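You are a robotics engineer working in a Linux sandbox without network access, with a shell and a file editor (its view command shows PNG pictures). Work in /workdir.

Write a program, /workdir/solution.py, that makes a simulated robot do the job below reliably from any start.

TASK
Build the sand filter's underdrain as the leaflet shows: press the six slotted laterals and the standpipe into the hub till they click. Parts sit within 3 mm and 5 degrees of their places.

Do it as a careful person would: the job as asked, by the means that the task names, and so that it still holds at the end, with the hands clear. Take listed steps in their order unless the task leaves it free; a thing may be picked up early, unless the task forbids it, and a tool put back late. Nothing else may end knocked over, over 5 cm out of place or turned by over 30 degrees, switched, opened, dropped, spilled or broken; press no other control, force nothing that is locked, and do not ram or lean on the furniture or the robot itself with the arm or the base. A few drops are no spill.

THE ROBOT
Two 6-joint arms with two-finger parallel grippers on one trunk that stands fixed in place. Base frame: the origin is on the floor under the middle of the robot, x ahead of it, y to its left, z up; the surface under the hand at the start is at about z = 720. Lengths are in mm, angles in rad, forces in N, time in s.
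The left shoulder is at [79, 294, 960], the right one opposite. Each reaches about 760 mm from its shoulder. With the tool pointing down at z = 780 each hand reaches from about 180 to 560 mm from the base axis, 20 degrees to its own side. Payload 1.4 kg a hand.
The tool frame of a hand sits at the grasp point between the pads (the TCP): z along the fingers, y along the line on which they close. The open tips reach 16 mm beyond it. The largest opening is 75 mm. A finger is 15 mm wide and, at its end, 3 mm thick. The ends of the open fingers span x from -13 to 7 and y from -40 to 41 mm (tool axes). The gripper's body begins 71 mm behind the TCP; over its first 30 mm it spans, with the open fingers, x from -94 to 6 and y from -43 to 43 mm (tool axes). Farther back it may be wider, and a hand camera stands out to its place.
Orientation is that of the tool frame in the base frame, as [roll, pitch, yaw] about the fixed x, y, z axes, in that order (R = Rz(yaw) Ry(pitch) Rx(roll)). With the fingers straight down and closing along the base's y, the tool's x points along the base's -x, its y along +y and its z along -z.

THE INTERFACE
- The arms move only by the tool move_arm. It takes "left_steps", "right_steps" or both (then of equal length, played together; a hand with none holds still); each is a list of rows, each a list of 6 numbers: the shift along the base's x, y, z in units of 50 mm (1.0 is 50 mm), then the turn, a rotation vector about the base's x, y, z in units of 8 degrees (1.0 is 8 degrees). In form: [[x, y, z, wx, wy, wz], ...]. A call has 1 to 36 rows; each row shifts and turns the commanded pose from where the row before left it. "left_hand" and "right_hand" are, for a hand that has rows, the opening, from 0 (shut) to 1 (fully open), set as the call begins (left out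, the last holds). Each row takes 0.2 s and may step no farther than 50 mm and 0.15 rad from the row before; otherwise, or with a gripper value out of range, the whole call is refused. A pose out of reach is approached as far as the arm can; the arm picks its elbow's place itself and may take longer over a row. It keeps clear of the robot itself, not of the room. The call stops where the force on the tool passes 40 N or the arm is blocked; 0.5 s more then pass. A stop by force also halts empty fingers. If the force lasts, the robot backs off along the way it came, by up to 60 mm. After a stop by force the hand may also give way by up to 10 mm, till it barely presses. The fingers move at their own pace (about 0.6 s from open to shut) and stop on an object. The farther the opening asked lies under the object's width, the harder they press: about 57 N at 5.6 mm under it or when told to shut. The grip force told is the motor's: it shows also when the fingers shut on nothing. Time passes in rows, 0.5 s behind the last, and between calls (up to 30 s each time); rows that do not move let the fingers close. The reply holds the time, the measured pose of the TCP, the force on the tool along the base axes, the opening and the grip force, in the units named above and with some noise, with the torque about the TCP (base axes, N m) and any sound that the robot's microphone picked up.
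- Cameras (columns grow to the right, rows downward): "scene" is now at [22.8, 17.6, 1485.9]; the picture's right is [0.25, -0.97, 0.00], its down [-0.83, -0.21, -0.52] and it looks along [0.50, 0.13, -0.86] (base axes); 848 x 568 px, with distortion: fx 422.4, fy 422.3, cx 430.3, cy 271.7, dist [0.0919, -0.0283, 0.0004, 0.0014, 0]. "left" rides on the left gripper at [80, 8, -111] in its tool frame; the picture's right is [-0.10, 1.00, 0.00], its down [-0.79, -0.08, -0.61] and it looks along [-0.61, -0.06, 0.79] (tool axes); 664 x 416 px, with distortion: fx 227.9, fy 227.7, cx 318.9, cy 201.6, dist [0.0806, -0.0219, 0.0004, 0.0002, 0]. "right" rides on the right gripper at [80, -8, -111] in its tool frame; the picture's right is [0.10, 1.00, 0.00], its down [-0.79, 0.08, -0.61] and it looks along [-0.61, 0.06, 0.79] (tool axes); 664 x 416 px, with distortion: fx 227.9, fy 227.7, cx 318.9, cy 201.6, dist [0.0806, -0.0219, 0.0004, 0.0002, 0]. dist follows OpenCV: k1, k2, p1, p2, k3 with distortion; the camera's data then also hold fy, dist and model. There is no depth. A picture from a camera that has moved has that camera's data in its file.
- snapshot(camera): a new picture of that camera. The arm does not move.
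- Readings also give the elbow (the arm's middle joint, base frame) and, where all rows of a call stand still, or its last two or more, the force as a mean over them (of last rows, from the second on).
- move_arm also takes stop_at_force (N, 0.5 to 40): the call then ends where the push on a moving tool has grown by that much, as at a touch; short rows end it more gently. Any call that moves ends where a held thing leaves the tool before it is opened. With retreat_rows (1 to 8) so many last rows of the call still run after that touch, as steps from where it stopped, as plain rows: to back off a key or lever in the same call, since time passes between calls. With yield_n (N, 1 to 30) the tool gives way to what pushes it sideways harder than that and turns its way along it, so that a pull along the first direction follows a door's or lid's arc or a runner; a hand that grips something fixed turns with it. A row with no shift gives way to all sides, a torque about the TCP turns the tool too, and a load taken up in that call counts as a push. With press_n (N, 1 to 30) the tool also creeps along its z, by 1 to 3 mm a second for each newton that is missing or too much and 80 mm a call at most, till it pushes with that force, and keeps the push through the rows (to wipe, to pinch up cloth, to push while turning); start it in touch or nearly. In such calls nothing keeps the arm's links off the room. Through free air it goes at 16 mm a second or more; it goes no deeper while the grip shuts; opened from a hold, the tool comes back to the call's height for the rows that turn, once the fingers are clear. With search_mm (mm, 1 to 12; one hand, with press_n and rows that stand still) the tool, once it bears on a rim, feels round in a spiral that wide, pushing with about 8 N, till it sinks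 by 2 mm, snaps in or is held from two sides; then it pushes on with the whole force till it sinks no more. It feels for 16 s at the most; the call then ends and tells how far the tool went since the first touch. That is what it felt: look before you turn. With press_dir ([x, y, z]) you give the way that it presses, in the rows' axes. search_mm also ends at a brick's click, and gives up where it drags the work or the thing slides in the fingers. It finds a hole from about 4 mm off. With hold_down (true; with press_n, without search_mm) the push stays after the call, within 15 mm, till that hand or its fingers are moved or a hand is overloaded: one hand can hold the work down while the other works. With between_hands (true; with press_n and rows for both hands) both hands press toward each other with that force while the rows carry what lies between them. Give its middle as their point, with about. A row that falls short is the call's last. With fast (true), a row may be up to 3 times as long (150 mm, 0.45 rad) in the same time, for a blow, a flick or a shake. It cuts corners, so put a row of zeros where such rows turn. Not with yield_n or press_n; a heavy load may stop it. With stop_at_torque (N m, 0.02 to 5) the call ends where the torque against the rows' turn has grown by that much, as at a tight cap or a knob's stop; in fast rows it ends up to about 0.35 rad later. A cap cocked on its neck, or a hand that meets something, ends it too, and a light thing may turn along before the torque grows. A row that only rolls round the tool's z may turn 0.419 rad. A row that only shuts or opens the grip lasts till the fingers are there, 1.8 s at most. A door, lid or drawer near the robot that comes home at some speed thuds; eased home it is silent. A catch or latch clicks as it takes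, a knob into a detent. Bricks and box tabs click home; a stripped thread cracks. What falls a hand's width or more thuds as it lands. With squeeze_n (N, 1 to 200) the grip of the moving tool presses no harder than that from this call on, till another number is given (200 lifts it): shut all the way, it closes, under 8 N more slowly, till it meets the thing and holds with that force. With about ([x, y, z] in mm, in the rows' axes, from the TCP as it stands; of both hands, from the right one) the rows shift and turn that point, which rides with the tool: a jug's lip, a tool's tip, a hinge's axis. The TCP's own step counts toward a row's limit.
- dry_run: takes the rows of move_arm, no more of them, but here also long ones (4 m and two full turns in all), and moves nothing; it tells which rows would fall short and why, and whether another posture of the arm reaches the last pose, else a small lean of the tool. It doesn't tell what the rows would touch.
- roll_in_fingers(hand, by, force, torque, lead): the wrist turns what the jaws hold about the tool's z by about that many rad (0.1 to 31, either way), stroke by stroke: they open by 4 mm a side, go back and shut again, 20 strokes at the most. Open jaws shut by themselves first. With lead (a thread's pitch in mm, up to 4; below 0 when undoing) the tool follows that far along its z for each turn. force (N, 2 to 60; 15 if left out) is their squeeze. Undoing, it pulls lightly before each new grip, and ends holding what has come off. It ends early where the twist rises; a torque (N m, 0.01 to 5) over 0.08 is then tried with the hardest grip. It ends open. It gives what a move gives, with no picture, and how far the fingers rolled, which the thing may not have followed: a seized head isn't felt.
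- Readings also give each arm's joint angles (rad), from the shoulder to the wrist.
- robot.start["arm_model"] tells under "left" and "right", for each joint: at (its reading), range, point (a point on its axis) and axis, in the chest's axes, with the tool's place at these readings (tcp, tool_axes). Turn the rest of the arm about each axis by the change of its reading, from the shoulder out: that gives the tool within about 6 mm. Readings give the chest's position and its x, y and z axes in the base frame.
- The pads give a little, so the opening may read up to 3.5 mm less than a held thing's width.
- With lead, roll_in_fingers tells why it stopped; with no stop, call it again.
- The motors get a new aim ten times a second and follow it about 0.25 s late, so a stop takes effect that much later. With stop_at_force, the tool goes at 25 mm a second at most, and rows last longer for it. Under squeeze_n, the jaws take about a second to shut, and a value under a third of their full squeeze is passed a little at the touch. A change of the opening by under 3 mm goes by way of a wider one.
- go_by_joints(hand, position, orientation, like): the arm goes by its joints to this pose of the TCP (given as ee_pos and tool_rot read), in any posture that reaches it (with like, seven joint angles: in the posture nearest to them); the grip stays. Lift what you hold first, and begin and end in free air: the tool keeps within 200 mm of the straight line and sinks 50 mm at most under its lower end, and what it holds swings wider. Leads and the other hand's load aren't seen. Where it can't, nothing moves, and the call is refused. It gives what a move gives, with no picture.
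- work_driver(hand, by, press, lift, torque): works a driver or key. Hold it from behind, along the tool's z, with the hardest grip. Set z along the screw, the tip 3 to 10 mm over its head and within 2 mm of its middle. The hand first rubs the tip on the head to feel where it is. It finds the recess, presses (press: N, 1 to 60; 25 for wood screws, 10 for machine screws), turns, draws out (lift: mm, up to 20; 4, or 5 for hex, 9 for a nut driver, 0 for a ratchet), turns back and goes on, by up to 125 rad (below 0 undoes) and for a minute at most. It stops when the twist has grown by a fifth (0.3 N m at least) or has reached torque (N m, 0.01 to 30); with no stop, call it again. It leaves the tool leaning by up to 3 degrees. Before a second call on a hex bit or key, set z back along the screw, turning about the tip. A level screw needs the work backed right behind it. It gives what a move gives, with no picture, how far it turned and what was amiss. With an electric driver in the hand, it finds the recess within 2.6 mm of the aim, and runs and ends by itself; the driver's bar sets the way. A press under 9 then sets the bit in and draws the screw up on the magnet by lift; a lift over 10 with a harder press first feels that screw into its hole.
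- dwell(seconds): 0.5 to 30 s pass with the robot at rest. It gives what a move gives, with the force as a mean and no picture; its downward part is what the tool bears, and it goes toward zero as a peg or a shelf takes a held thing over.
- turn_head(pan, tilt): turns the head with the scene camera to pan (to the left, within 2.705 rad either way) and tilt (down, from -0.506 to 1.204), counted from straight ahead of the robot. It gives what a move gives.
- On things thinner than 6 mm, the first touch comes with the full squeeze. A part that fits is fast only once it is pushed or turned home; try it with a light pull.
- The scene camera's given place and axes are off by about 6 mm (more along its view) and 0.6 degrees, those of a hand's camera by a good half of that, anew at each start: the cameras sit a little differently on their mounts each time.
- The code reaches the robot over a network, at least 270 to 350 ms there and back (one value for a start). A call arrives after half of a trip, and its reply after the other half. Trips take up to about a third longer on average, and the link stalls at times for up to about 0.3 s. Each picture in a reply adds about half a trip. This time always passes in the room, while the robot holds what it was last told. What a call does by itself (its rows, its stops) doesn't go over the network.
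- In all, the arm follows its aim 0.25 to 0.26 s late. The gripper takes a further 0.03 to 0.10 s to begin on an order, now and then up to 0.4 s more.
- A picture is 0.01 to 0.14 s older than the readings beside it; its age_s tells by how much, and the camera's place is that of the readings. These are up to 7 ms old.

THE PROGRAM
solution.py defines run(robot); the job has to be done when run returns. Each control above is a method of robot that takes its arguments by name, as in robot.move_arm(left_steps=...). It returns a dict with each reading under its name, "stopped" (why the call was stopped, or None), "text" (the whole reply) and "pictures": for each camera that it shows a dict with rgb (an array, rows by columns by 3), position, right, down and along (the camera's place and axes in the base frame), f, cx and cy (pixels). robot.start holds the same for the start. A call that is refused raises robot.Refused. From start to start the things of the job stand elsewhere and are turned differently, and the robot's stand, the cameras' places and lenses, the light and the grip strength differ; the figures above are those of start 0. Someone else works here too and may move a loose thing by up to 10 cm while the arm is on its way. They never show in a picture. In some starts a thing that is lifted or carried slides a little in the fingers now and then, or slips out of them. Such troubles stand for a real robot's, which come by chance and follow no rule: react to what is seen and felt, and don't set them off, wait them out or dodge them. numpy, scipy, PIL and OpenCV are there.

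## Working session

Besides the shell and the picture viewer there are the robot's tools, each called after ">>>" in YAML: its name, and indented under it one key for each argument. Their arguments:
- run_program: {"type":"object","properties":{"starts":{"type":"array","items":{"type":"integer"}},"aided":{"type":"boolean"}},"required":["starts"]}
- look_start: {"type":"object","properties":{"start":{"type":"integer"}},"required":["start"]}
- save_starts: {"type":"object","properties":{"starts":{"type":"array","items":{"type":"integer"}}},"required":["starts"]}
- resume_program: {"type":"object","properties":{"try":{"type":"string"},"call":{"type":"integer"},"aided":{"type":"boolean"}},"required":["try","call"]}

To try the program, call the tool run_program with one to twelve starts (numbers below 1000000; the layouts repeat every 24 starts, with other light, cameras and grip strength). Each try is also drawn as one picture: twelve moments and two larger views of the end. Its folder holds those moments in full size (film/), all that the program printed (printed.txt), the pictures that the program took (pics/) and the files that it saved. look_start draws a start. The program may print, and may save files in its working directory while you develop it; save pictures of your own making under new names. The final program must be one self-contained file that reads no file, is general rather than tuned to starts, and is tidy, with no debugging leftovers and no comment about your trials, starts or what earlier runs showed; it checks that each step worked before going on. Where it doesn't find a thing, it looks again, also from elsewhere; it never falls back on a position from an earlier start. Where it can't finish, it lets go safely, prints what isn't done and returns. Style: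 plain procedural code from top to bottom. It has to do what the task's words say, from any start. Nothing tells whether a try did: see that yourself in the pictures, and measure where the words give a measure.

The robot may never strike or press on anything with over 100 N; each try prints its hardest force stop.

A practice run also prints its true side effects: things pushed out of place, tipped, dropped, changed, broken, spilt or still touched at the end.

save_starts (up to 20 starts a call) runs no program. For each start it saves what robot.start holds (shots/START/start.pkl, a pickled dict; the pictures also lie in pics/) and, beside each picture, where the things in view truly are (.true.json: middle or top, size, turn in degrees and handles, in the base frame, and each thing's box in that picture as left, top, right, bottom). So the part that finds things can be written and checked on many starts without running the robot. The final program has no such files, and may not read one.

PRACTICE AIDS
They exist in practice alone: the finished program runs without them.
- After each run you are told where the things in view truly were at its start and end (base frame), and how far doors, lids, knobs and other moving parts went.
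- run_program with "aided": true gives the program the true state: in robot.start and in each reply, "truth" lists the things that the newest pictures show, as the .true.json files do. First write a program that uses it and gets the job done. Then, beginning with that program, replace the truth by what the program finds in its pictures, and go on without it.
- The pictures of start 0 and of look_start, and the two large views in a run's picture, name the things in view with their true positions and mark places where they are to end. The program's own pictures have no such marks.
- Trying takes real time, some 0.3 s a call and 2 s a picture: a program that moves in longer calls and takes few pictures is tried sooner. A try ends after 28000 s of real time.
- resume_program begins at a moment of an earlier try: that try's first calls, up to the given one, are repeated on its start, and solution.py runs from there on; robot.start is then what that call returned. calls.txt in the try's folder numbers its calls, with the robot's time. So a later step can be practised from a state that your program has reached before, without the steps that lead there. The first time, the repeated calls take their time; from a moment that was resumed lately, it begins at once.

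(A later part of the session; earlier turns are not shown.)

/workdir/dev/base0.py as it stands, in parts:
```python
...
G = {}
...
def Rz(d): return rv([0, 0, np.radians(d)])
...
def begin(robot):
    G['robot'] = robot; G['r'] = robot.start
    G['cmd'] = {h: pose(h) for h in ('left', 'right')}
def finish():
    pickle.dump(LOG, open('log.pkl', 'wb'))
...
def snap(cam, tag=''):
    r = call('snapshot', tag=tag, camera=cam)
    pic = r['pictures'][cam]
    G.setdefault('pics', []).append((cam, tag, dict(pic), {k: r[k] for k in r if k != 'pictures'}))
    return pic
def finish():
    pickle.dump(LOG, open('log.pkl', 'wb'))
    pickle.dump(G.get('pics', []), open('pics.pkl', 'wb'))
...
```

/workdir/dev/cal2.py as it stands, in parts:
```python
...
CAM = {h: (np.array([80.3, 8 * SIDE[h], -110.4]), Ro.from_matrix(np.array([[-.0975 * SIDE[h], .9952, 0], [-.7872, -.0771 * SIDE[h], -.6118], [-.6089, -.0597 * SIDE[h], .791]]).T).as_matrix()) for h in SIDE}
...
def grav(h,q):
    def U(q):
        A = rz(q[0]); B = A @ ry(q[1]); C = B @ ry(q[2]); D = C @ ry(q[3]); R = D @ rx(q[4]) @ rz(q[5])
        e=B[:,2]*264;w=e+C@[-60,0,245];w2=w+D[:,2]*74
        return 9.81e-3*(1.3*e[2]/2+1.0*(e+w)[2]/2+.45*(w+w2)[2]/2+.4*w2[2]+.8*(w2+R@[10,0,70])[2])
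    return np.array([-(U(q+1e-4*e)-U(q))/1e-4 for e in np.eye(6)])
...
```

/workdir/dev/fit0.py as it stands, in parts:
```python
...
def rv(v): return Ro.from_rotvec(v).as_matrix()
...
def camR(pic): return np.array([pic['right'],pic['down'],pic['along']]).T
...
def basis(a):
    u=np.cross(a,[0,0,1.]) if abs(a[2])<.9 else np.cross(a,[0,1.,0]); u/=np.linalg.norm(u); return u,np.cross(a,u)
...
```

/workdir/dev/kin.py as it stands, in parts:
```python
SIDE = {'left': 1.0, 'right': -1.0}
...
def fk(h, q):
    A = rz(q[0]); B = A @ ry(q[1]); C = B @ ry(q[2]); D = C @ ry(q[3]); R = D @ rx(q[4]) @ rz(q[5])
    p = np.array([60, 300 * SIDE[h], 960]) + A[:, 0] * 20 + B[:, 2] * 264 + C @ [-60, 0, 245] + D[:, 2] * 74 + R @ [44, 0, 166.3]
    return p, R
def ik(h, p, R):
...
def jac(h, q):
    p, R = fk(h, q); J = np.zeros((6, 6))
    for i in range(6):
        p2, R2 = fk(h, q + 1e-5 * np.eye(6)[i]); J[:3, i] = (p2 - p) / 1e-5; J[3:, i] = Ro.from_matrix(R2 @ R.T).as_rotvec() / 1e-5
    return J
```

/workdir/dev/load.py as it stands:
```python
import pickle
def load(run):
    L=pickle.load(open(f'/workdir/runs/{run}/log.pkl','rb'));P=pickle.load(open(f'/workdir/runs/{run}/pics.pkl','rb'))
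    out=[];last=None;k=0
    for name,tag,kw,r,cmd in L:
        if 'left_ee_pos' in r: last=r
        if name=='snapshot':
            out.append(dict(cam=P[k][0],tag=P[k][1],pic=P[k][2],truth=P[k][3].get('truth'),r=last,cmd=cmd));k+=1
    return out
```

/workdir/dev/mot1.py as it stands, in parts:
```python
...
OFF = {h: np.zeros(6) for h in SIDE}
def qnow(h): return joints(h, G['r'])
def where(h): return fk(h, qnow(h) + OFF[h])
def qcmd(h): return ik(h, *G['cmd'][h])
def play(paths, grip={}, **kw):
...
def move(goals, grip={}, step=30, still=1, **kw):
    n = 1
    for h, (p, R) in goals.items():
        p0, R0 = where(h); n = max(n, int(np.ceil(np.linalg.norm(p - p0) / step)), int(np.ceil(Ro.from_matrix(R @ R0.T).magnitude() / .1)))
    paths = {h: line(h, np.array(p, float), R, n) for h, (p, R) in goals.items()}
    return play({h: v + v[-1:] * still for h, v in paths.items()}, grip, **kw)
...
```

>>> run_program:
  starts: [22]
  aided: true

```text
start 22: the program ran to its end; ended at 70 s after 55 calls; force stops 0; side effects: drain arm1 is still touched; drain arm3 is still touched; picture: runs/008_start22/film.png
truly, at the start (base frame, mm): filter hub middle [393.0, 14.0, 749.0], turned 38.0 degrees; slotted lateral middle [492.0, 326.0, 734.0], turned -119.0 degrees; slotted lateral middle [470.0, 239.0, 734.0], turned -96.0 degrees; slotted lateral middle [583.0, 110.0, 734.0], turned -119.0 degrees; slotted lateral middle [372.0, -248.0, 734.0], turned -113.0 degrees; slotted lateral middle [447.0, -341.0, 734.0], turned -101.0 degrees; slotted lateral middle [478.0, -445.0, 734.0], turned -91.0 degrees; standpipe middle [592.0, -306.0, 748.0], turned 16.0 degrees; hose cuff middle [435.0, 560.0, 748.0], turned -90.0 degrees;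 hinge pin middle [333.0, 576.0, 730.0], turned -90.0 degrees; vacuum head wheel middle [556.0, 500.0, 748.0], turned -90.0 degrees; vacuum head wheel middle [554.0, 560.0, 748.0], turned -90.0 degrees; vacuum head wheel middle [556.0, 620.0, 748.0], turned -90.0 degrees; wheel rest middle [555.0, 590.0, 725.0], turned -90.0 degrees; vacuum head wheel middle [556.0, 680.0, 748.0], turned -90.0 degrees; pipe rest middle [594.0, -306.0, 727.0], turned -74.0 degrees
truly, at the end (base frame, mm): filter hub middle [393.0, 14.0, 749.0], turned 38.0 degrees; slotted lateral middle [492.0, 326.0, 734.0], turned -119.0 degrees; slotted lateral middle [376.0, 127.0, 743.0], turned -172.0 degrees; slotted lateral middle [583.0, 110.0, 734.0], turned -119.0 degrees; slotted lateral middle [409.0, -95.0, 745.0], turned 8.0 degrees; slotted lateral middle [447.0, -341.0, 734.0], turned -101.0 degrees; pipe rest middle [594.0, -306.0, 727.0], turned -74.0 degrees; leaflet middle [807.0, -124.0, 853.0], turned -86.0 degrees; vacuum head wheel middle [556.0, 500.0, 748.0], turned -90.0 degrees; pipe coupling middle [795.0, 287.0, 745.0], turned 160.0 degrees
-2.  21. -15.  13. -10.  12.] F [-3.3, 0.8, 1.8] T [-0.08, -0.02, 0.04] open 23.9 t 36.7
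   right p [ 374.3 -247.   740. ] lead [  2.  42. -16. -43.   8.  17.] F [-7.6, -2.4, 12.8] T [0.04, 0.07, 0.09] open 23.9 t 36.7
   left p [470.7 239.7 778.4] lead [  4. -28. -19.  18.  12.  10.] F [-1.3, 0.0, -3.1] T [-0.02, -0.08, 0.05] open 23.9 t 38.3
   right p [ 374.8 -247.6  780. ] lead [ -4. -24. -17.  22. -12.  11.] F [0.5, -0.1, -2.9] T [-0.03, -0.1, 0.03] open 23.9 t 38.3
    [373.0, 153.0, 759.0] -172.0 89 [744.0, 774.0] want [375.6 137.8 744. ] -172.0
    [421.0, -119.0, 759.0] 8.0 91 [742.0, 776.0] want [ 410.4 -109.8  744. ] 8.0
   settle {'left': [-1.0, 0.0, -4.0, 1.0, -3.0, -6.0], 'right': [-0.0, 1.0, 0.0, -8.0, 3.0, 1.0]} {'left': [1.2, -0.5, 0.6], 'right': [1.6, 0.1, -0.5]}
   settle {'left': [-3.0, 0.0, 1.0, 3.0, -1.0, -5.0], 'right': [-0.0, 1.0, -4.0, -3.0, -2.0, -3.0]} {'left': [-1.6, -0.4, -0.4], 'right': [1.8, 1.1, 0.4]}
   settle {'left': [3.0, 2.0, 3.0, 1.0, 1.0, 2.0], 'right': [-0.0, 1.0, -2.0, 2.0, -2.0, 4.0]} {'left': [-1.2, 1.6, -1.3], 'right': [-0.4, 0.2, -0.1]}
    [373.0, 138.0, 742.0] -172.0 89 [727.0, 758.0] want [376.3 132.8 744. ] -172.0
    [408.0, -109.0, 742.0] 8.0 91 [725.0, 759.0] want [ 409.7 -104.8  744. ] 8.0
   settle {'left': [-1.0, 0.0, -1.0, 2.0, 0.0, -2.0], 'right': [2.0, 4.0, -8.0, 9.0, -0.0, 0.0]} {'left': [-0.5, -0.3, -0.0], 'right': [-0.1, 0.8, 0.1]}
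   settle {'left': [-1.0, 0.0, -3.0, 0.0, -7.0, -2.0], 'right': [2.0, 1.0, -2.0, 4.0, 2.0, -4.0]} {'left': [1.3, 0.2, 0.2], 'right': [-0.3, 0.3, 0.0]}
   settle {'left': [-4.0, 0.0, 8.0, -3.0, -3.0, -4.0], 'right': [2.0, 1.0, -2.0, -5.0, 6.0, 3.0]} {'left': [-3.3, 0.3, -1.7], 'right': [1.6, 0.6, 0.1]}
    [374.0, 135.0, 742.0] -172.0 88 [726.0, 758.0] want [377.1 126.9 744. ] -172.0
    [411.0, -106.0, 744.0] 8.0 90 [727.0, 761.0] want [408.9 -98.9 744. ] 8.0
   settle {'left': [-0.0, 1.0, -3.0, 6.0, 2.0, 1.0], 'right': [-0.0, -1.0, -5.0, 6.0, 4.0, 0.0]} {'left': [-0.4, -0.4, 0.2], 'right': [1.0, -0.3, 1.1]}
   settle {'left': [-0.0, -1.0, 6.0, -1.0, 2.0, 1.0], 'right': [-0.0, -1.0, 2.0, 4.0, -2.0, 0.0]} {'left': [-2.0, 0.4, -0.6], 'right': [-1.6, -0.5, -0.1]}
   settle {'left': [-0.0, 1.0, 2.0, -1.0, -2.0, 1.0], 'right': [-0.0, -1.0, -2.0, -1.0, -3.0, 0.0]} {'left': [-0.5, 0.4, -0.6], 'right': [0.8, 0.9, 0.8]}
    [376.0, 127.0, 743.0] -172.0 88 [727.0, 759.0] want [377.1 126.9 744. ] -172.0
    [409.0, -95.0, 745.0] 8.0 91 [728.0, 762.0] want [408.9 -98.9 744. ] 8.0
```

```bash
cd /workdir; head -30 runs/008_start22/printed.txt; cat > /tmp/v.py <<'E'
import sys; sys.path.insert(0,'dev')
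from load import *
import numpy as np, cv2
A=load('008_start22')
R=[p for p in A if p['cam']!='scene']
ims=[(255*(p['pic']['rgb']/255.)**.7).astype('uint8')[::-1,::-1] for p in R]
ims=[ims[i] for i in (0,1,2,3,8,9)]
cv2.imwrite('/tmp/a.png',np.vstack([np.hstack(ims[i:i+2]) for i in (0,2,4)])[...,::-1])
cv2.imwrite('/tmp/b.png',A[-1]['pic']['rgb'][...,::-1])
E
python3 /tmp/v.py
```

```text
745
   right p [ 433.5 -128.8  755.5] lead [ -0.  25.   3. -11.  -3.  -3.] F [-0.8, -0.3, 2.8] T [-0.01, 0.07, -0.05] open 0.0 t 11.2
738
   right p [ 434.6 -128.4  749. ] lead [ -0.  25.   6. -11.  -3.  -3.] F [-1.1, -0.1, 2.4] T [-0.05, 0.07, -0.02] open 0.0 t 12.7
734
   right p [ 435.1 -128.2  745.1] lead [ -0.  24.   7. -11.  -3.  -3.] F [0.2, -0.5, 2.1] T [-0.03, 0.1, 0.0] open 0.0 t 14.1
730
   right p [ 434.6 -128.4  740.9] lead [ -0.  24.   6. -11.  -3.  -3.] F [0.1, 0.6, 1.9] T [-0.03, 0.06, -0.02] open 0.0 t 15.5
726
   right p [ 434.7 -128.3  738.7] lead [ -0.  29.   6. -16.  -3.  -3.] F [-0.8, 0.4, 5.2] T [-0.11, 0.1, -0.01] open 0.0 t 17.0
720
   right p [ 434.7 -128.3  737.9] lead [ -0.  40.   6. -28.  -3.  -3.] F [-2.4, -0.8, 6.3] T [-0.08, 0.06, 0.01] open 0.0 t 18.4
710
   right p [ 434.8 -128.3  737. ] lead [ -0.  62.   6. -49.  -3.  -3.] F [-4.2, -1.4, 10.7] T [-0.11, 0.0, 0.04] open 0.0 t 19.8
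700
   right p [ 434.5 -128.   736.7] lead [ -0.  84.   7. -75.  -1.  -3.] F [-5.9, -2.1, 14.6] T [-0.15, 0.06, -0.02] open 0.0 t 21.2
690
   right p [ 434.8 -127.9  735.6] lead [  -0.  100.   15. -106.   -1.   -3.] F [-6.3, -3.1, 19.3] T [-0.16, -0.07, -0.05] open 0.0 t 22.7
   settle {'left': [1.0, -1.0, 1.0, 4.0, -6.0, -2.0], 'right': [-0.0, -11.0, 2.0, 14.0, 0.0, -2.0]} {'left': [-0.8, 1.4, 0.0], 'right': [-2.0, -0.6, 2.1]}
   settle {'left': [3.0, -1.0, -1.0, -5.0, 3.0, -1.0], 'right': [-2.0, -11.0, 2.0, 11.0, -3.0, -11.0]} {'left': [2.1, 0.4, 1.0], 'right': [-1.4, -0.9, 2.2]}
   settle {'left': [-4.0, -1.0, -1.0, -3.0, -4.0, -1.0], 'right': [3.0, -9.0, 2.0, 11.0, 0.0, -9.0]} {'left': [1.4, -1.3, 0.9], 'right': [-2.0, 0.1, 1.7]}
   left p [469.8 238.  737.8] lead [ -2.  21. -15.  13. -10.  12.] F [-3.3, 0.8, 1.8] T [-0.08, -0.02, 0.04] open 23.9 t 36.7
   right p [ 374.3 -247.   740. ] lead [  2.  42. -16. -43.   8.  17.] F [-7.6, -2.4, 12.8] T [0.04, 0.07, 0.09] open 23.9 t 36.7
   left p [470.7 239.7 778.4] lead [  4. -28. -19.  18.  12.  10.] F [-1.3, 0.0, -3.1] T [-0.02, -0.08, 0.05] open 23.9 t 38.3
   right p [ 374.8 -247.6  780. ] lead [ -4. -24. -17.  22. -12.  11.] F [0.5, -0.1, -2.9] T [-0.03, -0.1, 0.03] open 23.9 t 38.3
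    [373.0, 153.0, 759.0] -172.0 89 [744.0, 774.0] want [375.6 137.8 744. ] -172.0
    [421.0, -119.0, 759.0] 8.0 91 [742.0, 776.0] want [ 410.4 -109.8  744. ] 8.0
   settle {'left': [-1.0, 0.0, -4.0, 1.0, -3.0, -6.0], 'right': [-0.0, 1.0, 0.0, -8.0, 3.0, 1.0]} {'left': [1.2, -0.5, 0.6], 'right': [1.6, 0.1, -0.5]}
   settle {'left': [-3.0, 0.0, 1.0, 3.0, -1.0, -5.0], 'right': [-0.0, 1.0, -4.0, -3.0, -2.0, -3.0]} {'left': [-1.6, -0.4, -0.4], 'right': [1.8, 1.1, 0.4]}
   settle {'left': [3.0, 2.0, 3.0, 1.0, 1.0, 2.0], 'right': [-0.0, 1.0, -2.0, 2.0, -2.0, 4.0]} {'left': [-1.2, 1.6, -1.3], 'right': [-0.4, 0.2, -0.1]}
```

View /tmp/a.png

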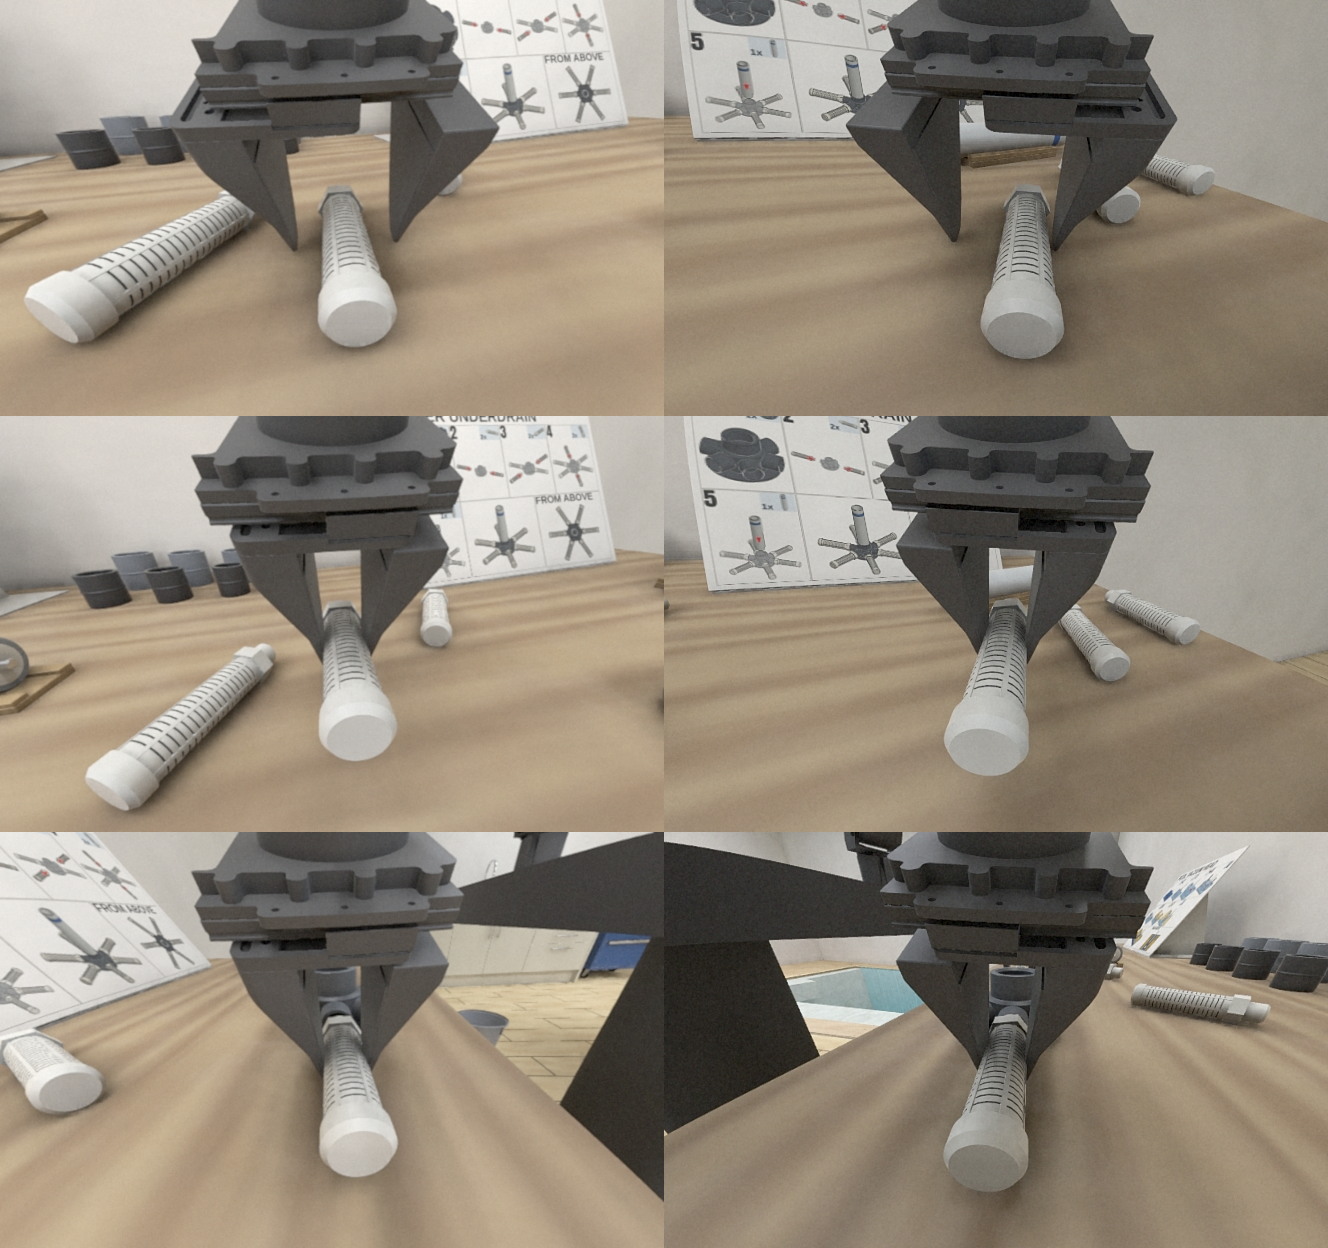

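View /tmp/b.png

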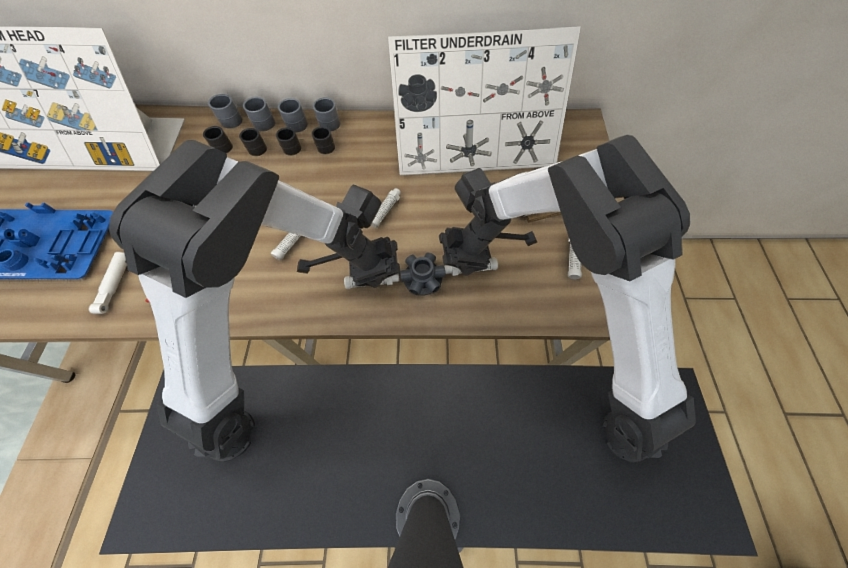

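```bash
cd /workdir; tail -3 runs/008_start22/calls.txt | cut -c1-200; python3 - <<'E'
import pickle
L=pickle.load(open('runs/008_start22/log.pkl','rb'))
c=L[-1][4]
open('dev/st.py','w').write('CMD='+repr({h:(c[h][0].tolist(),c[h][1].tolist()) for h in c})+'\n')
E
cat > dev/e6.py <<'E'
def near(name, p):
    T = [t for t in G['r']['truth'] if t['name'] == name]
    return min(T, key=lambda t: np.linalg.norm(np.array(t['centre']) - p))
def show(h):
    r = G['r']; q = qnow(h); J = jac(h, q); tau = -(J[:3].T @ r[h + '_wrist_force'] / 1000 + J[3:].T @ r[h + '_wrist_torque'])
    t = near('slotted lateral', where(h)[0])
    print('  ', h[0], 'p', where(h)[0].round(1), 'lead', ((qcmd(h) - qnow(h)) * 1000).round(0), 'tau', tau.round(1), 'F', r[h + '_wrist_force'], t['centre'], t['yaw'], t['tilt'])
def run(robot):
    begin(robot)
    G['cmd'] = {h: (np.array(CMD[h][0]), np.array(CMD[h][1])) for h in CMD}
    OFF['left'][:] = np.array([11, -14, 18, -9, 8, -67]) * 1e-3; OFF['right'][:] = np.array([6, -10, 17, 30, 73, -31]) * 1e-3
    U = {'left': Rz(-82)[:, 0], 'right': Rz(98)[:, 0]}
    P = {h: where(h) for h in SIDE}; P['right'][0][1] -= 4; P['right'][0][2] -= 1; P['left'][0][2] += 1
    snap('scene')
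    for d in (8, 14, 19):
        g = {h: (P[h][0] + U[h] * d, P[h][1]) for h in SIDE}
        move(g, step=3); print(d, near('filter hub', 0))
        for h in SIDE: show(h)
    K = np.array([80, 80, 80, 25, 25, 25.])
    base = {h: qcmd(h) for h in SIDE}
    for F in (4, 8, 12, 16, 20, 24, 28, 32):
        play({h: [base[h] + jac(h, qnow(h))[:3].T @ U[h] * F / 1000 / K] * 2 for h in SIDE}); print('F', F, near('filter hub', 0))
        for h in SIDE: show(h)
    for h in SIDE: snap(h)
    snap('scene')
    play({h: [base[h]] * 3 for h in SIDE})
    for h in SIDE: show(h)
    finish()
E
cat dev/base0.py dev/kin.py dev/mot1.py dev/st.py dev/e6.py > solution.py
```

```text
53 68.5 s snapshot
54 69.0 s snapshot
55 70.2 s move_arm
```

>>> resume_program:
  try: "008_start22"
  call: 55
  aided: true

```text
start 22: the program ran to its end; ended at 89 s after 16 calls; force stops 1, the hardest at 40 N; side effects: drain arm1 is still touched; drain arm3 is still touched; picture: runs/009_start22/film.png
truly, at the start (base frame, mm): filter hub middle [393.0, 14.0, 749.0], turned 38.0 degrees; slotted lateral middle [492.0, 326.0, 734.0], turned -119.0 degrees; slotted lateral middle [470.0, 239.0, 734.0], turned -96.0 degrees; slotted lateral middle [583.0, 110.0, 734.0], turned -119.0 degrees; slotted lateral middle [372.0, -248.0, 734.0], turned -113.0 degrees; slotted lateral middle [447.0, -341.0, 734.0], turned -101.0 degrees; slotted lateral middle [478.0, -445.0, 734.0], turned -91.0 degrees; standpipe middle [592.0, -306.0, 748.0], turned 16.0 degrees; hose cuff middle [435.0, 560.0, 748.0], turned -90.0 degrees; hinge pin middle [333.0, 576.0, 730.0], turned -90.0 degrees; vacuum head wheel middle [556.0, 500.0, 748.0], turned -90.0 degrees; vacuum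 head wheel middle [554.0, 560.0, 748.0], turned -90.0 degrees; vacuum head wheel middle [556.0, 620.0, 748.0], turned -90.0 degrees; wheel rest middle [555.0, 590.0, 725.0], turned -90.0 degrees; vacuum head wheel middle [556.0, 680.0, 748.0], turned -90.0 degrees; pipe rest middle [594.0, -306.0, 727.0], turned -74.0 degrees
truly, at the end (base frame, mm): filter hub middle [403.0, 30.0, 752.0], turned 41.0 degrees; slotted lateral middle [492.0, 326.0, 734.0], turned -119.0 degrees; slotted lateral middle [385.0, 122.0, 738.0], turned -169.0 degrees; slotted lateral middle [583.0, 110.0, 734.0], turned -119.0 degrees; slotted lateral middle [417.0, -116.0, 736.0], turned 3.0 degrees; slotted lateral middle [447.0, -341.0, 734.0], turned -101.0 degrees; standpipe middle [592.0, -306.0, 748.0], turned 16.0 degrees; pipe rest middle [594.0, -306.0, 727.0], turned -74.0 degrees; leaflet middle [807.0, -124.0, 853.0], turned -86.0 degrees; pipe coupling middle [795.0, 287.0, 745.0], turned 160.0 degrees; hinge pin middle [333.0, 576.0, 730.0], turned -90.0 degrees
42.0] 8.0 90
!! None ['right hand out of reach, approached as far as the arm can: row 1 (row 1: the arm would meet the other arm; short by 4.0 mm and 0.017 rad)']
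F 24 {'name': 'filter hub', 'centre': [387.0, 12.0, 752.0], 'size': [90.0, 89.0, 58.0], 'yaw': 38.0, 'tilt': 1, 'foot_top_z': [721.0, 782.0]}
   l p [376.1  97.  752.9] lead [ -71.  -17.  -78. -188.  157.    3.] tau [-5.  -3.2 -6.2 -3.4  2.   0.2] F [-6.1, 19.4, -0.9] [374.0, 105.0, 746.0] -172.0 89
   r p [390.3 -75.1 750.3] lead [  88.   -9.  -52. -128. -179.   -2.] tau [ 5.5 -2.6 -4.8 -2.7 -1.9 -0.3] F [-3.1, -18.6, -0.8] [400.0, -82.0, 743.0] 8.0 90
!! stopped in row 1 (left hand): the arm was blocked (arm near the other arm); the commanded pose is now the measured one ['left hand out of reach, approached as far as the arm can: row 1 (row 1: the arm would meet the other arm; short by 10.0 mm and 0.035 rad)', 'right hand out of reach, approached as far as the arm can: row 1 (row 1: the arm would meet the other arm; short by 8.0 mm and 0.017 rad)', 'stops so far: 1']
F 28 {'name': 'filter hub', 'centre': [387.0, 12.0, 752.0], 'size': [90.0, 89.0, 58.0], 'yaw': 38.0, 'tilt': 1, 'foot_top_z': [721.0, 782.0]}
   l p [374.3  99.9 752.3] lead [ -87.  -23.  -92. -223.  183.    2.] tau [-0.4 -0.6 -0.7 -0.2  0.1  0.1] F [-0.6, 1.3, -1.1] [374.0, 105.0, 746.0] -172.0 89
   r p [390.7 -79.5 749.6] lead [ 112.  -15.  -58. -154. -210.    2.] tau [ 0.7  0.2  0.1  0.1 -0.1  0.1] F [0.8, -1.6, 0.3] [400.0, -82.0, 743.0] 8.0 90
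!! None ['stops so far: 1']
F 32 {'name': 'filter hub', 'centre': [387.0, 12.0, 752.0], 'size': [90.0, 89.0, 58.0], 'yaw': 38.0, 'tilt': 1, 'foot_top_z': [721.0, 782.0]}
   l p [374.6  99.7 753. ] lead [-101.  -27. -105. -247.  204.    3.] tau [-1.6 -0.7  0.2  0.5  0.6 -0.2] F [3.5, 2.7, -3.4] [374.0, 105.0, 746.0] -172.0 89
   r p [390.5 -79.2 749.6] lead [ 130.  -18.  -64. -167. -236.    3.] tau [ 1.9 -0.4  0.3  0.4 -0.7  0.1] F [3.6, -3.0, -2.0] [399.0, -82.0, 743.0] 8.0 90
!! stopped in row 5 (left hand): the force on the tool passed its limit at 40 N (the readings are from after the stop); the commanded pose is now the measured one ['heard: pop', 'stops so far: 2, the hardest at 40 N']
   l p [385.6 119.2 744.1] lead [-52. -14.  21. -63.  25.   5.] tau [-1.2  1.   1.3  0.7  0.4 -0.1] F [3.6, 1.3, 1.2] [386.0, 124.0, 738.0] -169.0 94
   r p [ 408.6 -115.6  742.1] lead [ 64. -14.  13. -71. -94.  -9.] tau [ 0.9  2.   2.5  1.2 -0.2  0.2] F [5.3, 0.6, 2.6] [417.0, -117.0, 736.0] 3.0 88
```

```bash
cd /workdir; head -32 runs/009_start22/printed.txt | cut -c1-220
```

```text
8 {'name': 'filter hub', 'centre': [393.0, 14.0, 749.0], 'size': [90.0, 89.0, 58.0], 'yaw': 38.0, 'tilt': 0, 'foot_top_z': [720.0, 778.0]}
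   l p [376.4 116.7 749. ] lead [-12.  21. -22.  14. -13. -15.] tau [ 0.1 -1.  -2.  -1.1 -0.   0.1] F [-4.1, 2.4, -0.1] [376.0, 121.0, 744.0] -172.0 88
   r p [400.3 -93.4 751.4] lead [ 11.  21. -12. -19. -15.  13.] tau [ 0.4  0.  -1.5 -1.2 -0.1 -0.2] F [-3.9, -3.7, 2.8] [410.0, -95.0, 745.0] 8.0 91
14 {'name': 'filter hub', 'centre': [391.0, 19.0, 749.0], 'size': [90.0, 89.0, 58.0], 'yaw': 41.0, 'tilt': 0, 'foot_top_z': [720.0, 778.0]}
   l p [374.9 110.7 748.5] lead [ -8.  20. -22.   5.  -7. -11.] tau [-0.  -0.8 -2.2 -1.3  0.   0.1] F [-5.0, 3.3, 1.2] [375.0, 115.0, 743.0] -172.0 88
   r p [401.2 -88.3 751.9] lead [ 10.  22. -18. -19.   5.  11.] tau [ 0.5 -0.5 -2.1 -1.4 -0.1 -0.2] F [-4.5, -4.5, 1.9] [410.0, -90.0, 746.0] 8.0 90
!! None ['heard: snap']
19 {'name': 'filter hub', 'centre': [392.0, 19.0, 750.0], 'size': [90.0, 89.0, 58.0], 'yaw': 40.0, 'tilt': 1, 'foot_top_z': [720.0, 779.0]}
   l p [376.6 107.5 749.3] lead [-14.  24. -26. -23.  21.  -6.] tau [-0.8 -0.2 -2.1 -1.4  0.2  0.2] F [-4.7, 5.4, 3.0] [377.0, 112.0, 744.0] -171.0 88
   r p [400.1 -87.2 751.2] lead [ 19.  23. -22. -21. -26.   9.] tau [ 0.6 -0.3 -1.9 -1.4 -0.1 -0.2] F [-4.3, -4.8, 2.4] [409.0, -89.0, 745.0] 7.0 90
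F 4 {'name': 'filter hub', 'centre': [392.0, 19.0, 750.0], 'size': [90.0, 89.0, 58.0], 'yaw': 40.0, 'tilt': 1, 'foot_top_z': [720.0, 779.0]}
   l p [377.  106.5 749.7] lead [-27.  18. -36. -46.  42.  -5.] tau [-1.7 -0.9 -2.9 -1.7  0.6  0.1] F [-4.8, 8.3, 1.8] [377.0, 112.0, 743.0] -171.0 88
   r p [400.1 -85.6 751.3] lead [ 32.  18. -23. -37. -57.   9.] tau [ 1.7 -0.8 -2.7 -1.8 -0.5 -0.2] F [-4.7, -8.0, 1.9] [409.0, -89.0, 745.0] 7.0 89
!! None ['heard: snap']
F 8 {'name': 'filter hub', 'centre': [390.0, 12.0, 751.0], 'size': [90.0, 89.0, 58.0], 'yaw': 38.0, 'tilt': 1, 'foot_top_z': [720.0, 781.0]}
   l p [377.4 100.1 750.6] lead [-27.  10. -42. -64.  62.  -5.] tau [-1.7 -1.5 -3.6 -2.   0.5  0.2] F [-5.7, 8.9, 0.8] [377.0, 106.0, 745.0] -172.0 89
   r p [394.6 -78.2 748.7] lead [ 31.   5. -27. -50. -72.   7.] tau [ 1.7 -2.  -3.8 -2.1 -0.6 -0.2] F [-5.7, -9.0, -0.6] [404.0, -81.0, 742.0] 8.0 90
F 12 {'name': 'filter hub', 'centre': [390.0, 12.0, 751.0], 'size': [90.0, 89.0, 58.0], 'yaw': 38.0, 'tilt': 1, 'foot_top_z': [721.0, 781.0]}
   l p [378.1  99.3 751.2] lead [-41.   3. -53. -89.  83.  -2.] tau [-2.7 -2.  -4.  -2.1  1.1  0.1] F [-4.7, 11.6, -0.6] [377.0, 106.0, 745.0] -172.0 89
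   r p [393.6 -77.  748.8] lead [ 46.   1. -35. -65. -94.   5.] tau [ 3.1 -1.7 -3.4 -2.  -1.  -0.2] F [-3.5, -11.7, 0.1] [404.0, -81.0, 742.0] 8.0 90
F 16 {'name': 'filter hub', 'centre': [389.0, 12.0, 751.0], 'size': [90.0, 89.0, 58.0], 'yaw': 38.0, 'tilt': 1, 'foot_top_z': [721.0, 781.0]}
   l p [377.5  98.4 751.7] lead [ -51.   -3.  -61. -120.  107.   -2.] tau [-3.6 -2.6 -4.9 -2.6  1.3  0.2] F [-5.4, 14.4, -1.1] [376.0, 106.0, 745.0] -172.0 89
   r p [393.1 -75.8 749.8] lead [  60.   -1.  -41.  -83. -120.    3.] tau [ 4.4 -2.3 -3.7 -1.9 -1.5 -0.1] F [-1.8, -14.3, -1.9] [402.0, -81.0, 742.0] 8.0 90
F 20 {'name': 'filter hub', 'centre': [388.0, 12.0, 751.0], 'size': [90.0, 89.0, 58.0], 'yaw': 38.0, 'tilt': 1, 'foot_top_z': [721.0, 782.0]}
   l p [376.1  97.9 752.1] lead [ -59.  -10.  -70. -156.  136.    2.] tau [-4.1 -3.  -5.8 -3.   1.6  0.2] F [-6.1, 16.8, -1.3] [375.0, 106.0, 745.0] -172.0 89
   r p [392.  -75.  750.4] lead [  74.   -5.  -45. -106. -150.    0.] tau [ 5.  -2.3 -4.5 -2.5 -1.8 -0.2] F [-3.2, -17.2, -0.4] [401.0, -81.0, 742.0] 8.0 90
!! None ['right hand out of reach, approached as far as the arm can: row 1 (row 1: the arm would meet the other arm; short by 4.0 mm and 0.017 rad)']
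F 24 {'name': 'filter hub', 'centre': [387.0, 12.0, 752.0], 'size': [90.0, 89.0, 58.0], 'yaw': 38.0, 'tilt': 1, 'foot_top_z': [721.0, 782.0]}
   l p [376.1  97.  752.9] lead [ -71.  -17.  -78. -188.  157.    3.] tau [-5.  -3.2 -6.2 -3.4  2.   0.2] F [-6.1, 19.4, -0.9] [374.0, 105.0, 746.0] -172.0 89
   r p [390.3 -75.1 750.3] lead [  88.   -9.  -52. -128. -179.   -2.] tau [ 5.5 -2.6 -4.8 -2.7 -1.9 -0.3] F [-3.1, -18.6, -0.8] [400.0, -82.0, 743.0] 8.0 90
!! stopped in row 1 (left hand): the arm was blocked (arm near the other arm); the commanded pose is now the measured one ['left hand out of reach, approached as far as the arm can: row 1 (row 1: the arm would meet the o
F 28 {'name': 'filter hub', 'centre': [387.0, 12.0, 752.0], 'size': [90.0, 89.0, 58.0], 'yaw': 38.0, 'tilt': 1, 'foot_top_z': [721.0, 782.0]}
```

```bash
cd /workdir/dev; cat > cal4.py <<'E'
from cal2 import *
for run,h,W in D:
    for v in W:
        pic=v['pic'];C=camR(pic);R=C@CAM[h][1].T;p=np.array(pic['position'])-R@CAM[h][0]
        v['q0']=v['q'];v['q']=ik(h,p,R);v['g']=grav(h,v['q']);v['ctr']=v['R']@[0,0,30]+v['t']
    print(run,h,np.abs([v['q']-v['q0'] for v in W]).max(0)*1000)
def res1(h,W,x,s,mode):
    r=[]
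    for v in W:
        q=v['q']+x[:6]*1e-3+s[1:7]*v['g']*1e-3+s[7:13]*np.sign(v['lead'])*1e-3+s[13:19]*np.tanh(v['g']/.03)*1e-3
        p,R=fk(h,q)
        if mode: R=rv(x[16:19]*1e-3)@R if mode==1 else R;p=p+x[19:22]
        c,C=CAM[h];eye=p+R@(c+x[6:9]);Cw=R@C@rv(x[9:12]*1e-3)
        d=Cw.T@(v['c']+[0,0,30]+x[12:15]-eye)-v['ctr']*(1+s[0]*1e-2)
        u=v['ctr']/np.linalg.norm(v['ctr']);a,b=basis(u)
        w=Ro.from_matrix(Cw.T@Rz(v['yaw']+x[15])@v['R'].T).as_rotvec()*57.3
        r.append([d@a/.5,d@b/.5,d@u/1.5,w@a/1.2,w@b/1.2,w@u/.5])
    return np.array(r)
def solve(free,mode=0,show=False):
    N=22
    def res(z):
        s=np.zeros(19);s[free]=z[:len(free)];X=z[len(free):].reshape(-1,N)
        return np.concatenate([np.r_[res1(h,W,x,s,mode).ravel(),x/np.r_[[50]*6,[3]*3,[7]*3,.3,.3,.2,.3,[50]*3,[8]*3]] for (run,h,W),x in zip(D,X)]+[z[:len(free)]/100])
    z=np.zeros(len(free)+N*len(D))
    for it in range(5):
        r=res(z);J=np.array([(res(z+1e-3*e)-r)/1e-3 for e in np.eye(len(z))]).T;w=1/np.sqrt(1+(r/3)**2*(it>1));z=z-np.linalg.lstsq(J*w[:,None],r*w,rcond=None)[0]
    s=np.zeros(19);s[free]=z[:len(free)];print('scale',s[0].round(2),'flex',s[1:7],'lead',s[7:13],'play',s[13:],'cost',(res(z)**2).sum())
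    for (run,h,W),x in zip(D,z[len(free):].reshape(-1,N)):
        r=res1(h,W,x,s,mode)*[.5,.5,1.5,1.2,1.2,.5];print(' ',run,h,'rms',np.sqrt((r*r).mean(0)).round(1),x[:6].round(0),x[6:9].round(1),x[9:12].round(0),x[12:16].round(1),x[16:].round(0))
        if show: print(r.round(1).T)
if __name__=='__main__':
    solve([0]);solve([0,2,3,4,5,7,8,9,10,11,12,16,17,18]);solve([0],1);solve([0],2)
E
time python3 cal4.py
```

```text
006_start22 left [2.36 2.58 3.56 4.37 3.92 5.61]
006_start22 right [ 1.48  5.45 11.94  9.99  5.92  6.51]
006_start7 left [ 3.09  6.79 12.98 12.01  8.2   6.83]
006_start7 right [2.32 4.17 9.65 9.95 3.16 4.29]
006_start8 left [ 2.13  5.92 10.59 12.23  4.33  5.39]
006_start8 right [1.64 3.54 6.54 4.27 3.17 3.48]
scale 1.04 flex [0. 0. 0. 0. 0. 0.] lead [0. 0. 0. 0. 0. 0.] play [0. 0. 0. 0. 0. 0.] cost 1603.2782135163566
  006_start22 left rms [0.9 0.6 1.  0.8 0.6 0.4] [ 11. -15.  19.  -6.   8. -62.] [-2.2 -2.3  2.3] [-8.  7.  6.] [ 0.4 -0.3 -0.  -0. ] [ 0. -0.  0.  0.  0.  0.]
  006_start22 right rms [1.1 1.  1.  1.8 0.7 0.4] [ 10.  -1.   5.  36.  69. -20.] [-2.9 -0.9  5.6] [-6. -2. -1.] [-6.4 -3.   0.  -0. ] [-0.  0. -0. -0.  0. -0.]
  006_start7 left rms [1.  1.1 1.1 0.7 0.7 0.6] [ -2. -15.  19.   7.  -7.  91.] [-3.  -0.9  0.3] [-3. -1.  2.] [-2.1  0.3  0.   0.1] [ 0.  0. -0.  0.  0. -0.]
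  006_start7 right rms [1.1 0.7 1.5 1.  1.5 0.5] [ -6. -13.  24.  -6.  20.  41.] [ 3.7 -0.8  6.1] [ 4. -1.  1.] [ 0.  0.  0. -0.] [-0.  0.  0. -0. -0.  0.]
  006_start8 left rms [0.8 1.  1.  0.6 0.5 0.3] [  6. -20.  21. -26.  25.  15.] [ 7.1 -4.  -1.1] [-6.  5.  8.] [ 1.2 -0.1 -0.1 -0. ] [ 0. -0.  0.  0. -0. -0.]
  006_start8 right rms [1.4 1.2 0.8 1.7 0.8 0.4] [ -7. -15.  30. -14.  -9.   9.] [0.5 2.1 5. ] [-25.   6.   3.] [0.1 0.1 0.  0.2] [0. 0. 0. 0. 0. 0.]
scale -0.14 flex [  0.    -0.81   1.61  -6.78 -37.38   0.  ] lead [-2.49 -0.95 -0.02 -0.13 -0.83 -1.27] play [ 0.    0.    0.    3.78 -0.32  1.38] cost 868.6670395642066
  006_start22 left rms [0.5 0.7 1.  0.9 0.7 0.5] [ 12.  17.  -8.  -4.   9. -61.] [-3.  -1.6 -0.4] [-7.  3.  2.] [ 0.7 -0.5 -0.  -0.1] [ 0. -0. -0.  0. -0.  0.]
  006_start22 right rms [0.5 1.  1.3 1.6 0.6 0.5] [  6.  31. -21.  30.  68. -22.] [-4.6  0.1  3.3] [-5. -1. -1.] [-2.7 -1.4  0.1 -0.1] [ 0.  0.  0.  0.  0. -0.]
  006_start7 left rms [0.4 0.8 0.8 0.7 0.5 0.5] [ 3. 13. -7.  8. -3. 96.] [-3.1 -0.9 -1.2] [-1. -5. -1.] [-0.8  0.3  0.1  0. ] [ 0. -0. -0. -0.  0. -0.]
  006_start7 right rms [0.7 0.5 1.4 1.  1.4 0.5] [-8. 21. -3. -8. 16. 38.] [ 2.1 -0.7  2. ] [4. 1. 2.] [ 0.1  0.2 -0.   0. ] [-0. -0. -0.  0. -0.  0.]
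  006_start8 left rms [0.5 0.9 0.7 0.6 0.5 0.3] [  9.  10.  -3. -33.  28.  21.] [ 5.8 -3.8 -3.6] [-4.  1.  4.] [ 3.3 -0.1 -0.1 -0.1] [-0.  0.  0.  0.  0.  0.]
  006_start8 right rms [1.1 0.8 0.5 1.6 0.7 0.3] [ -6.  17.   0. -16.  -7.  12.] [-1.   2.7  1.7] [-22.   2.  -0.] [0.1 0.1 0.  0.1] [ 0.  0.  0. -0.  0.  0.]
scale 1.28 flex [0. 0. 0. 0. 0. 0.] lead [0. 0. 0. 0. 0. 0.] play [0. 0. 0. 0. 0. 0.] cost 700.499811091068
  006_start22 left rms [0.7 0.5 0.8 0.6 0.4 0.2] [  0. -16.  18. -15.   9. -70.] [-3.2 -0.9  2.9] [-3.  4.  2.] [ 0. -0.  0.  0.] [15. -8.  9. -1.  5. -0.]
  006_start22 right rms [0.9 0.7 0.9 1.8 0.6 0.1] [ -4.   5.  11.  45.  65. -15.] [-2.3 -1.7  3.6] [-4. -1.  1.] [-0. -0. -0.  0.] [  3. -13.  19.   7.  12.   4.]
  006_start7 left rms [0.8 0.6 1.  0.7 0.5 0.4] [-15.  -8.  18.  25.   2.  88.] [-2.2 -0.9 -2.2] [-8.  1.  3.] [-0.  -0.  -0.   0.1] [ -2. -10.  12.  11.   2.   2.]
  006_start7 right rms [1.2 0.7 1.3 0.7 1.3 0.4] [ -6. -11.  24.  -6.   3.  67.] [ 3.1 -3.4  5. ] [4. 1. 5.] [-0.  0. -0. -0.] [-23. -29.  13.   1.  -1.   0.]
  006_start8 left rms [0.7 0.5 0.7 0.4 0.5 0.2] [ -3. -10.  12. -31.  26.  14.] [ 6.  -3.8 -0.6] [-1.  2.  5.] [ 0. -0. -0.  0.] [ 8. -6. 12. -5.  5.  2.]
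  006_start8 right rms [1.4 1.1 0.8 1.4 0.6 0.3] [-19. -20.  10.  17.   2.  -0.] [-2.5  3.4  3.9] [-11.   5.   1.] [ 0.  -0.   0.   0.2] [32. -8. 12. -7.  5. -8.]
scale 1.62 flex [0. 0. 0. 0. 0. 0.] lead [0. 0. 0. 0. 0. 0.] play [0. 0. 0. 0. 0. 0.] cost 754.762206400644
  006_start22 left rms [0.9 0.5 0.7 0.7 0.5 0.3] [ 11. -14.  17. -14.   4. -60.] [-2.8 -2.5  2.2] [-3.  7.  6.] [ 0. -0. -0. -0.] [ 0.  0. -0. -4.  2.  0.]
  006_start22 right rms [1.  0.6 0.9 1.8 0.7 0.1] [  9.  -3.  12.  43.  71. -21.] [-1.6 -1.5  3.7] [-7.  1.  1.] [-0. -0. -0. -0.] [ 0.  0. -0. 10.  8.  1.]
  006_start7 left rms [0.9 0.6 0.9 0.7 0.5 0.4] [ -4. -13.  21.  20.   3.  88.] [-1.4 -1.2 -2.2] [-10.   2.   5.] [-0.  0. -0.  0.] [-0.  0.  0.  9. -1.  1.]
  006_start7 right rms [1.1 0.7 1.5 0.9 1.5 0.5] [ -5. -14.  24.  -6.  21.  41.] [ 3.9 -0.8  5.1] [ 4. -1.  1.] [0. 0. 0. 0.] [ 0. -0.  0. -0. -0. -0.]
  006_start8 left rms [0.8 0.4 0.6 0.5 0.5 0.3] [  7. -12.  16. -36.  25.  17.] [ 6.9 -4.5 -0.7] [-2.  5.  9.] [ 0. -0. -0. -0.] [ 0. -0. -0. -6.  1.  3.]
  006_start8 right rms [1.4 1.1 0.7 1.5 0.6 0.3] [-13. -25.  15.  -6.  -9.   8.] [-1.   2.1  6.4] [-13.   7.   3.] [0.  0.  0.  0.1] [ 0.  0.  0. -8. -2. -9.]
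real	0m53.935s
user	0m52.950s
sys	0m0.659s
```

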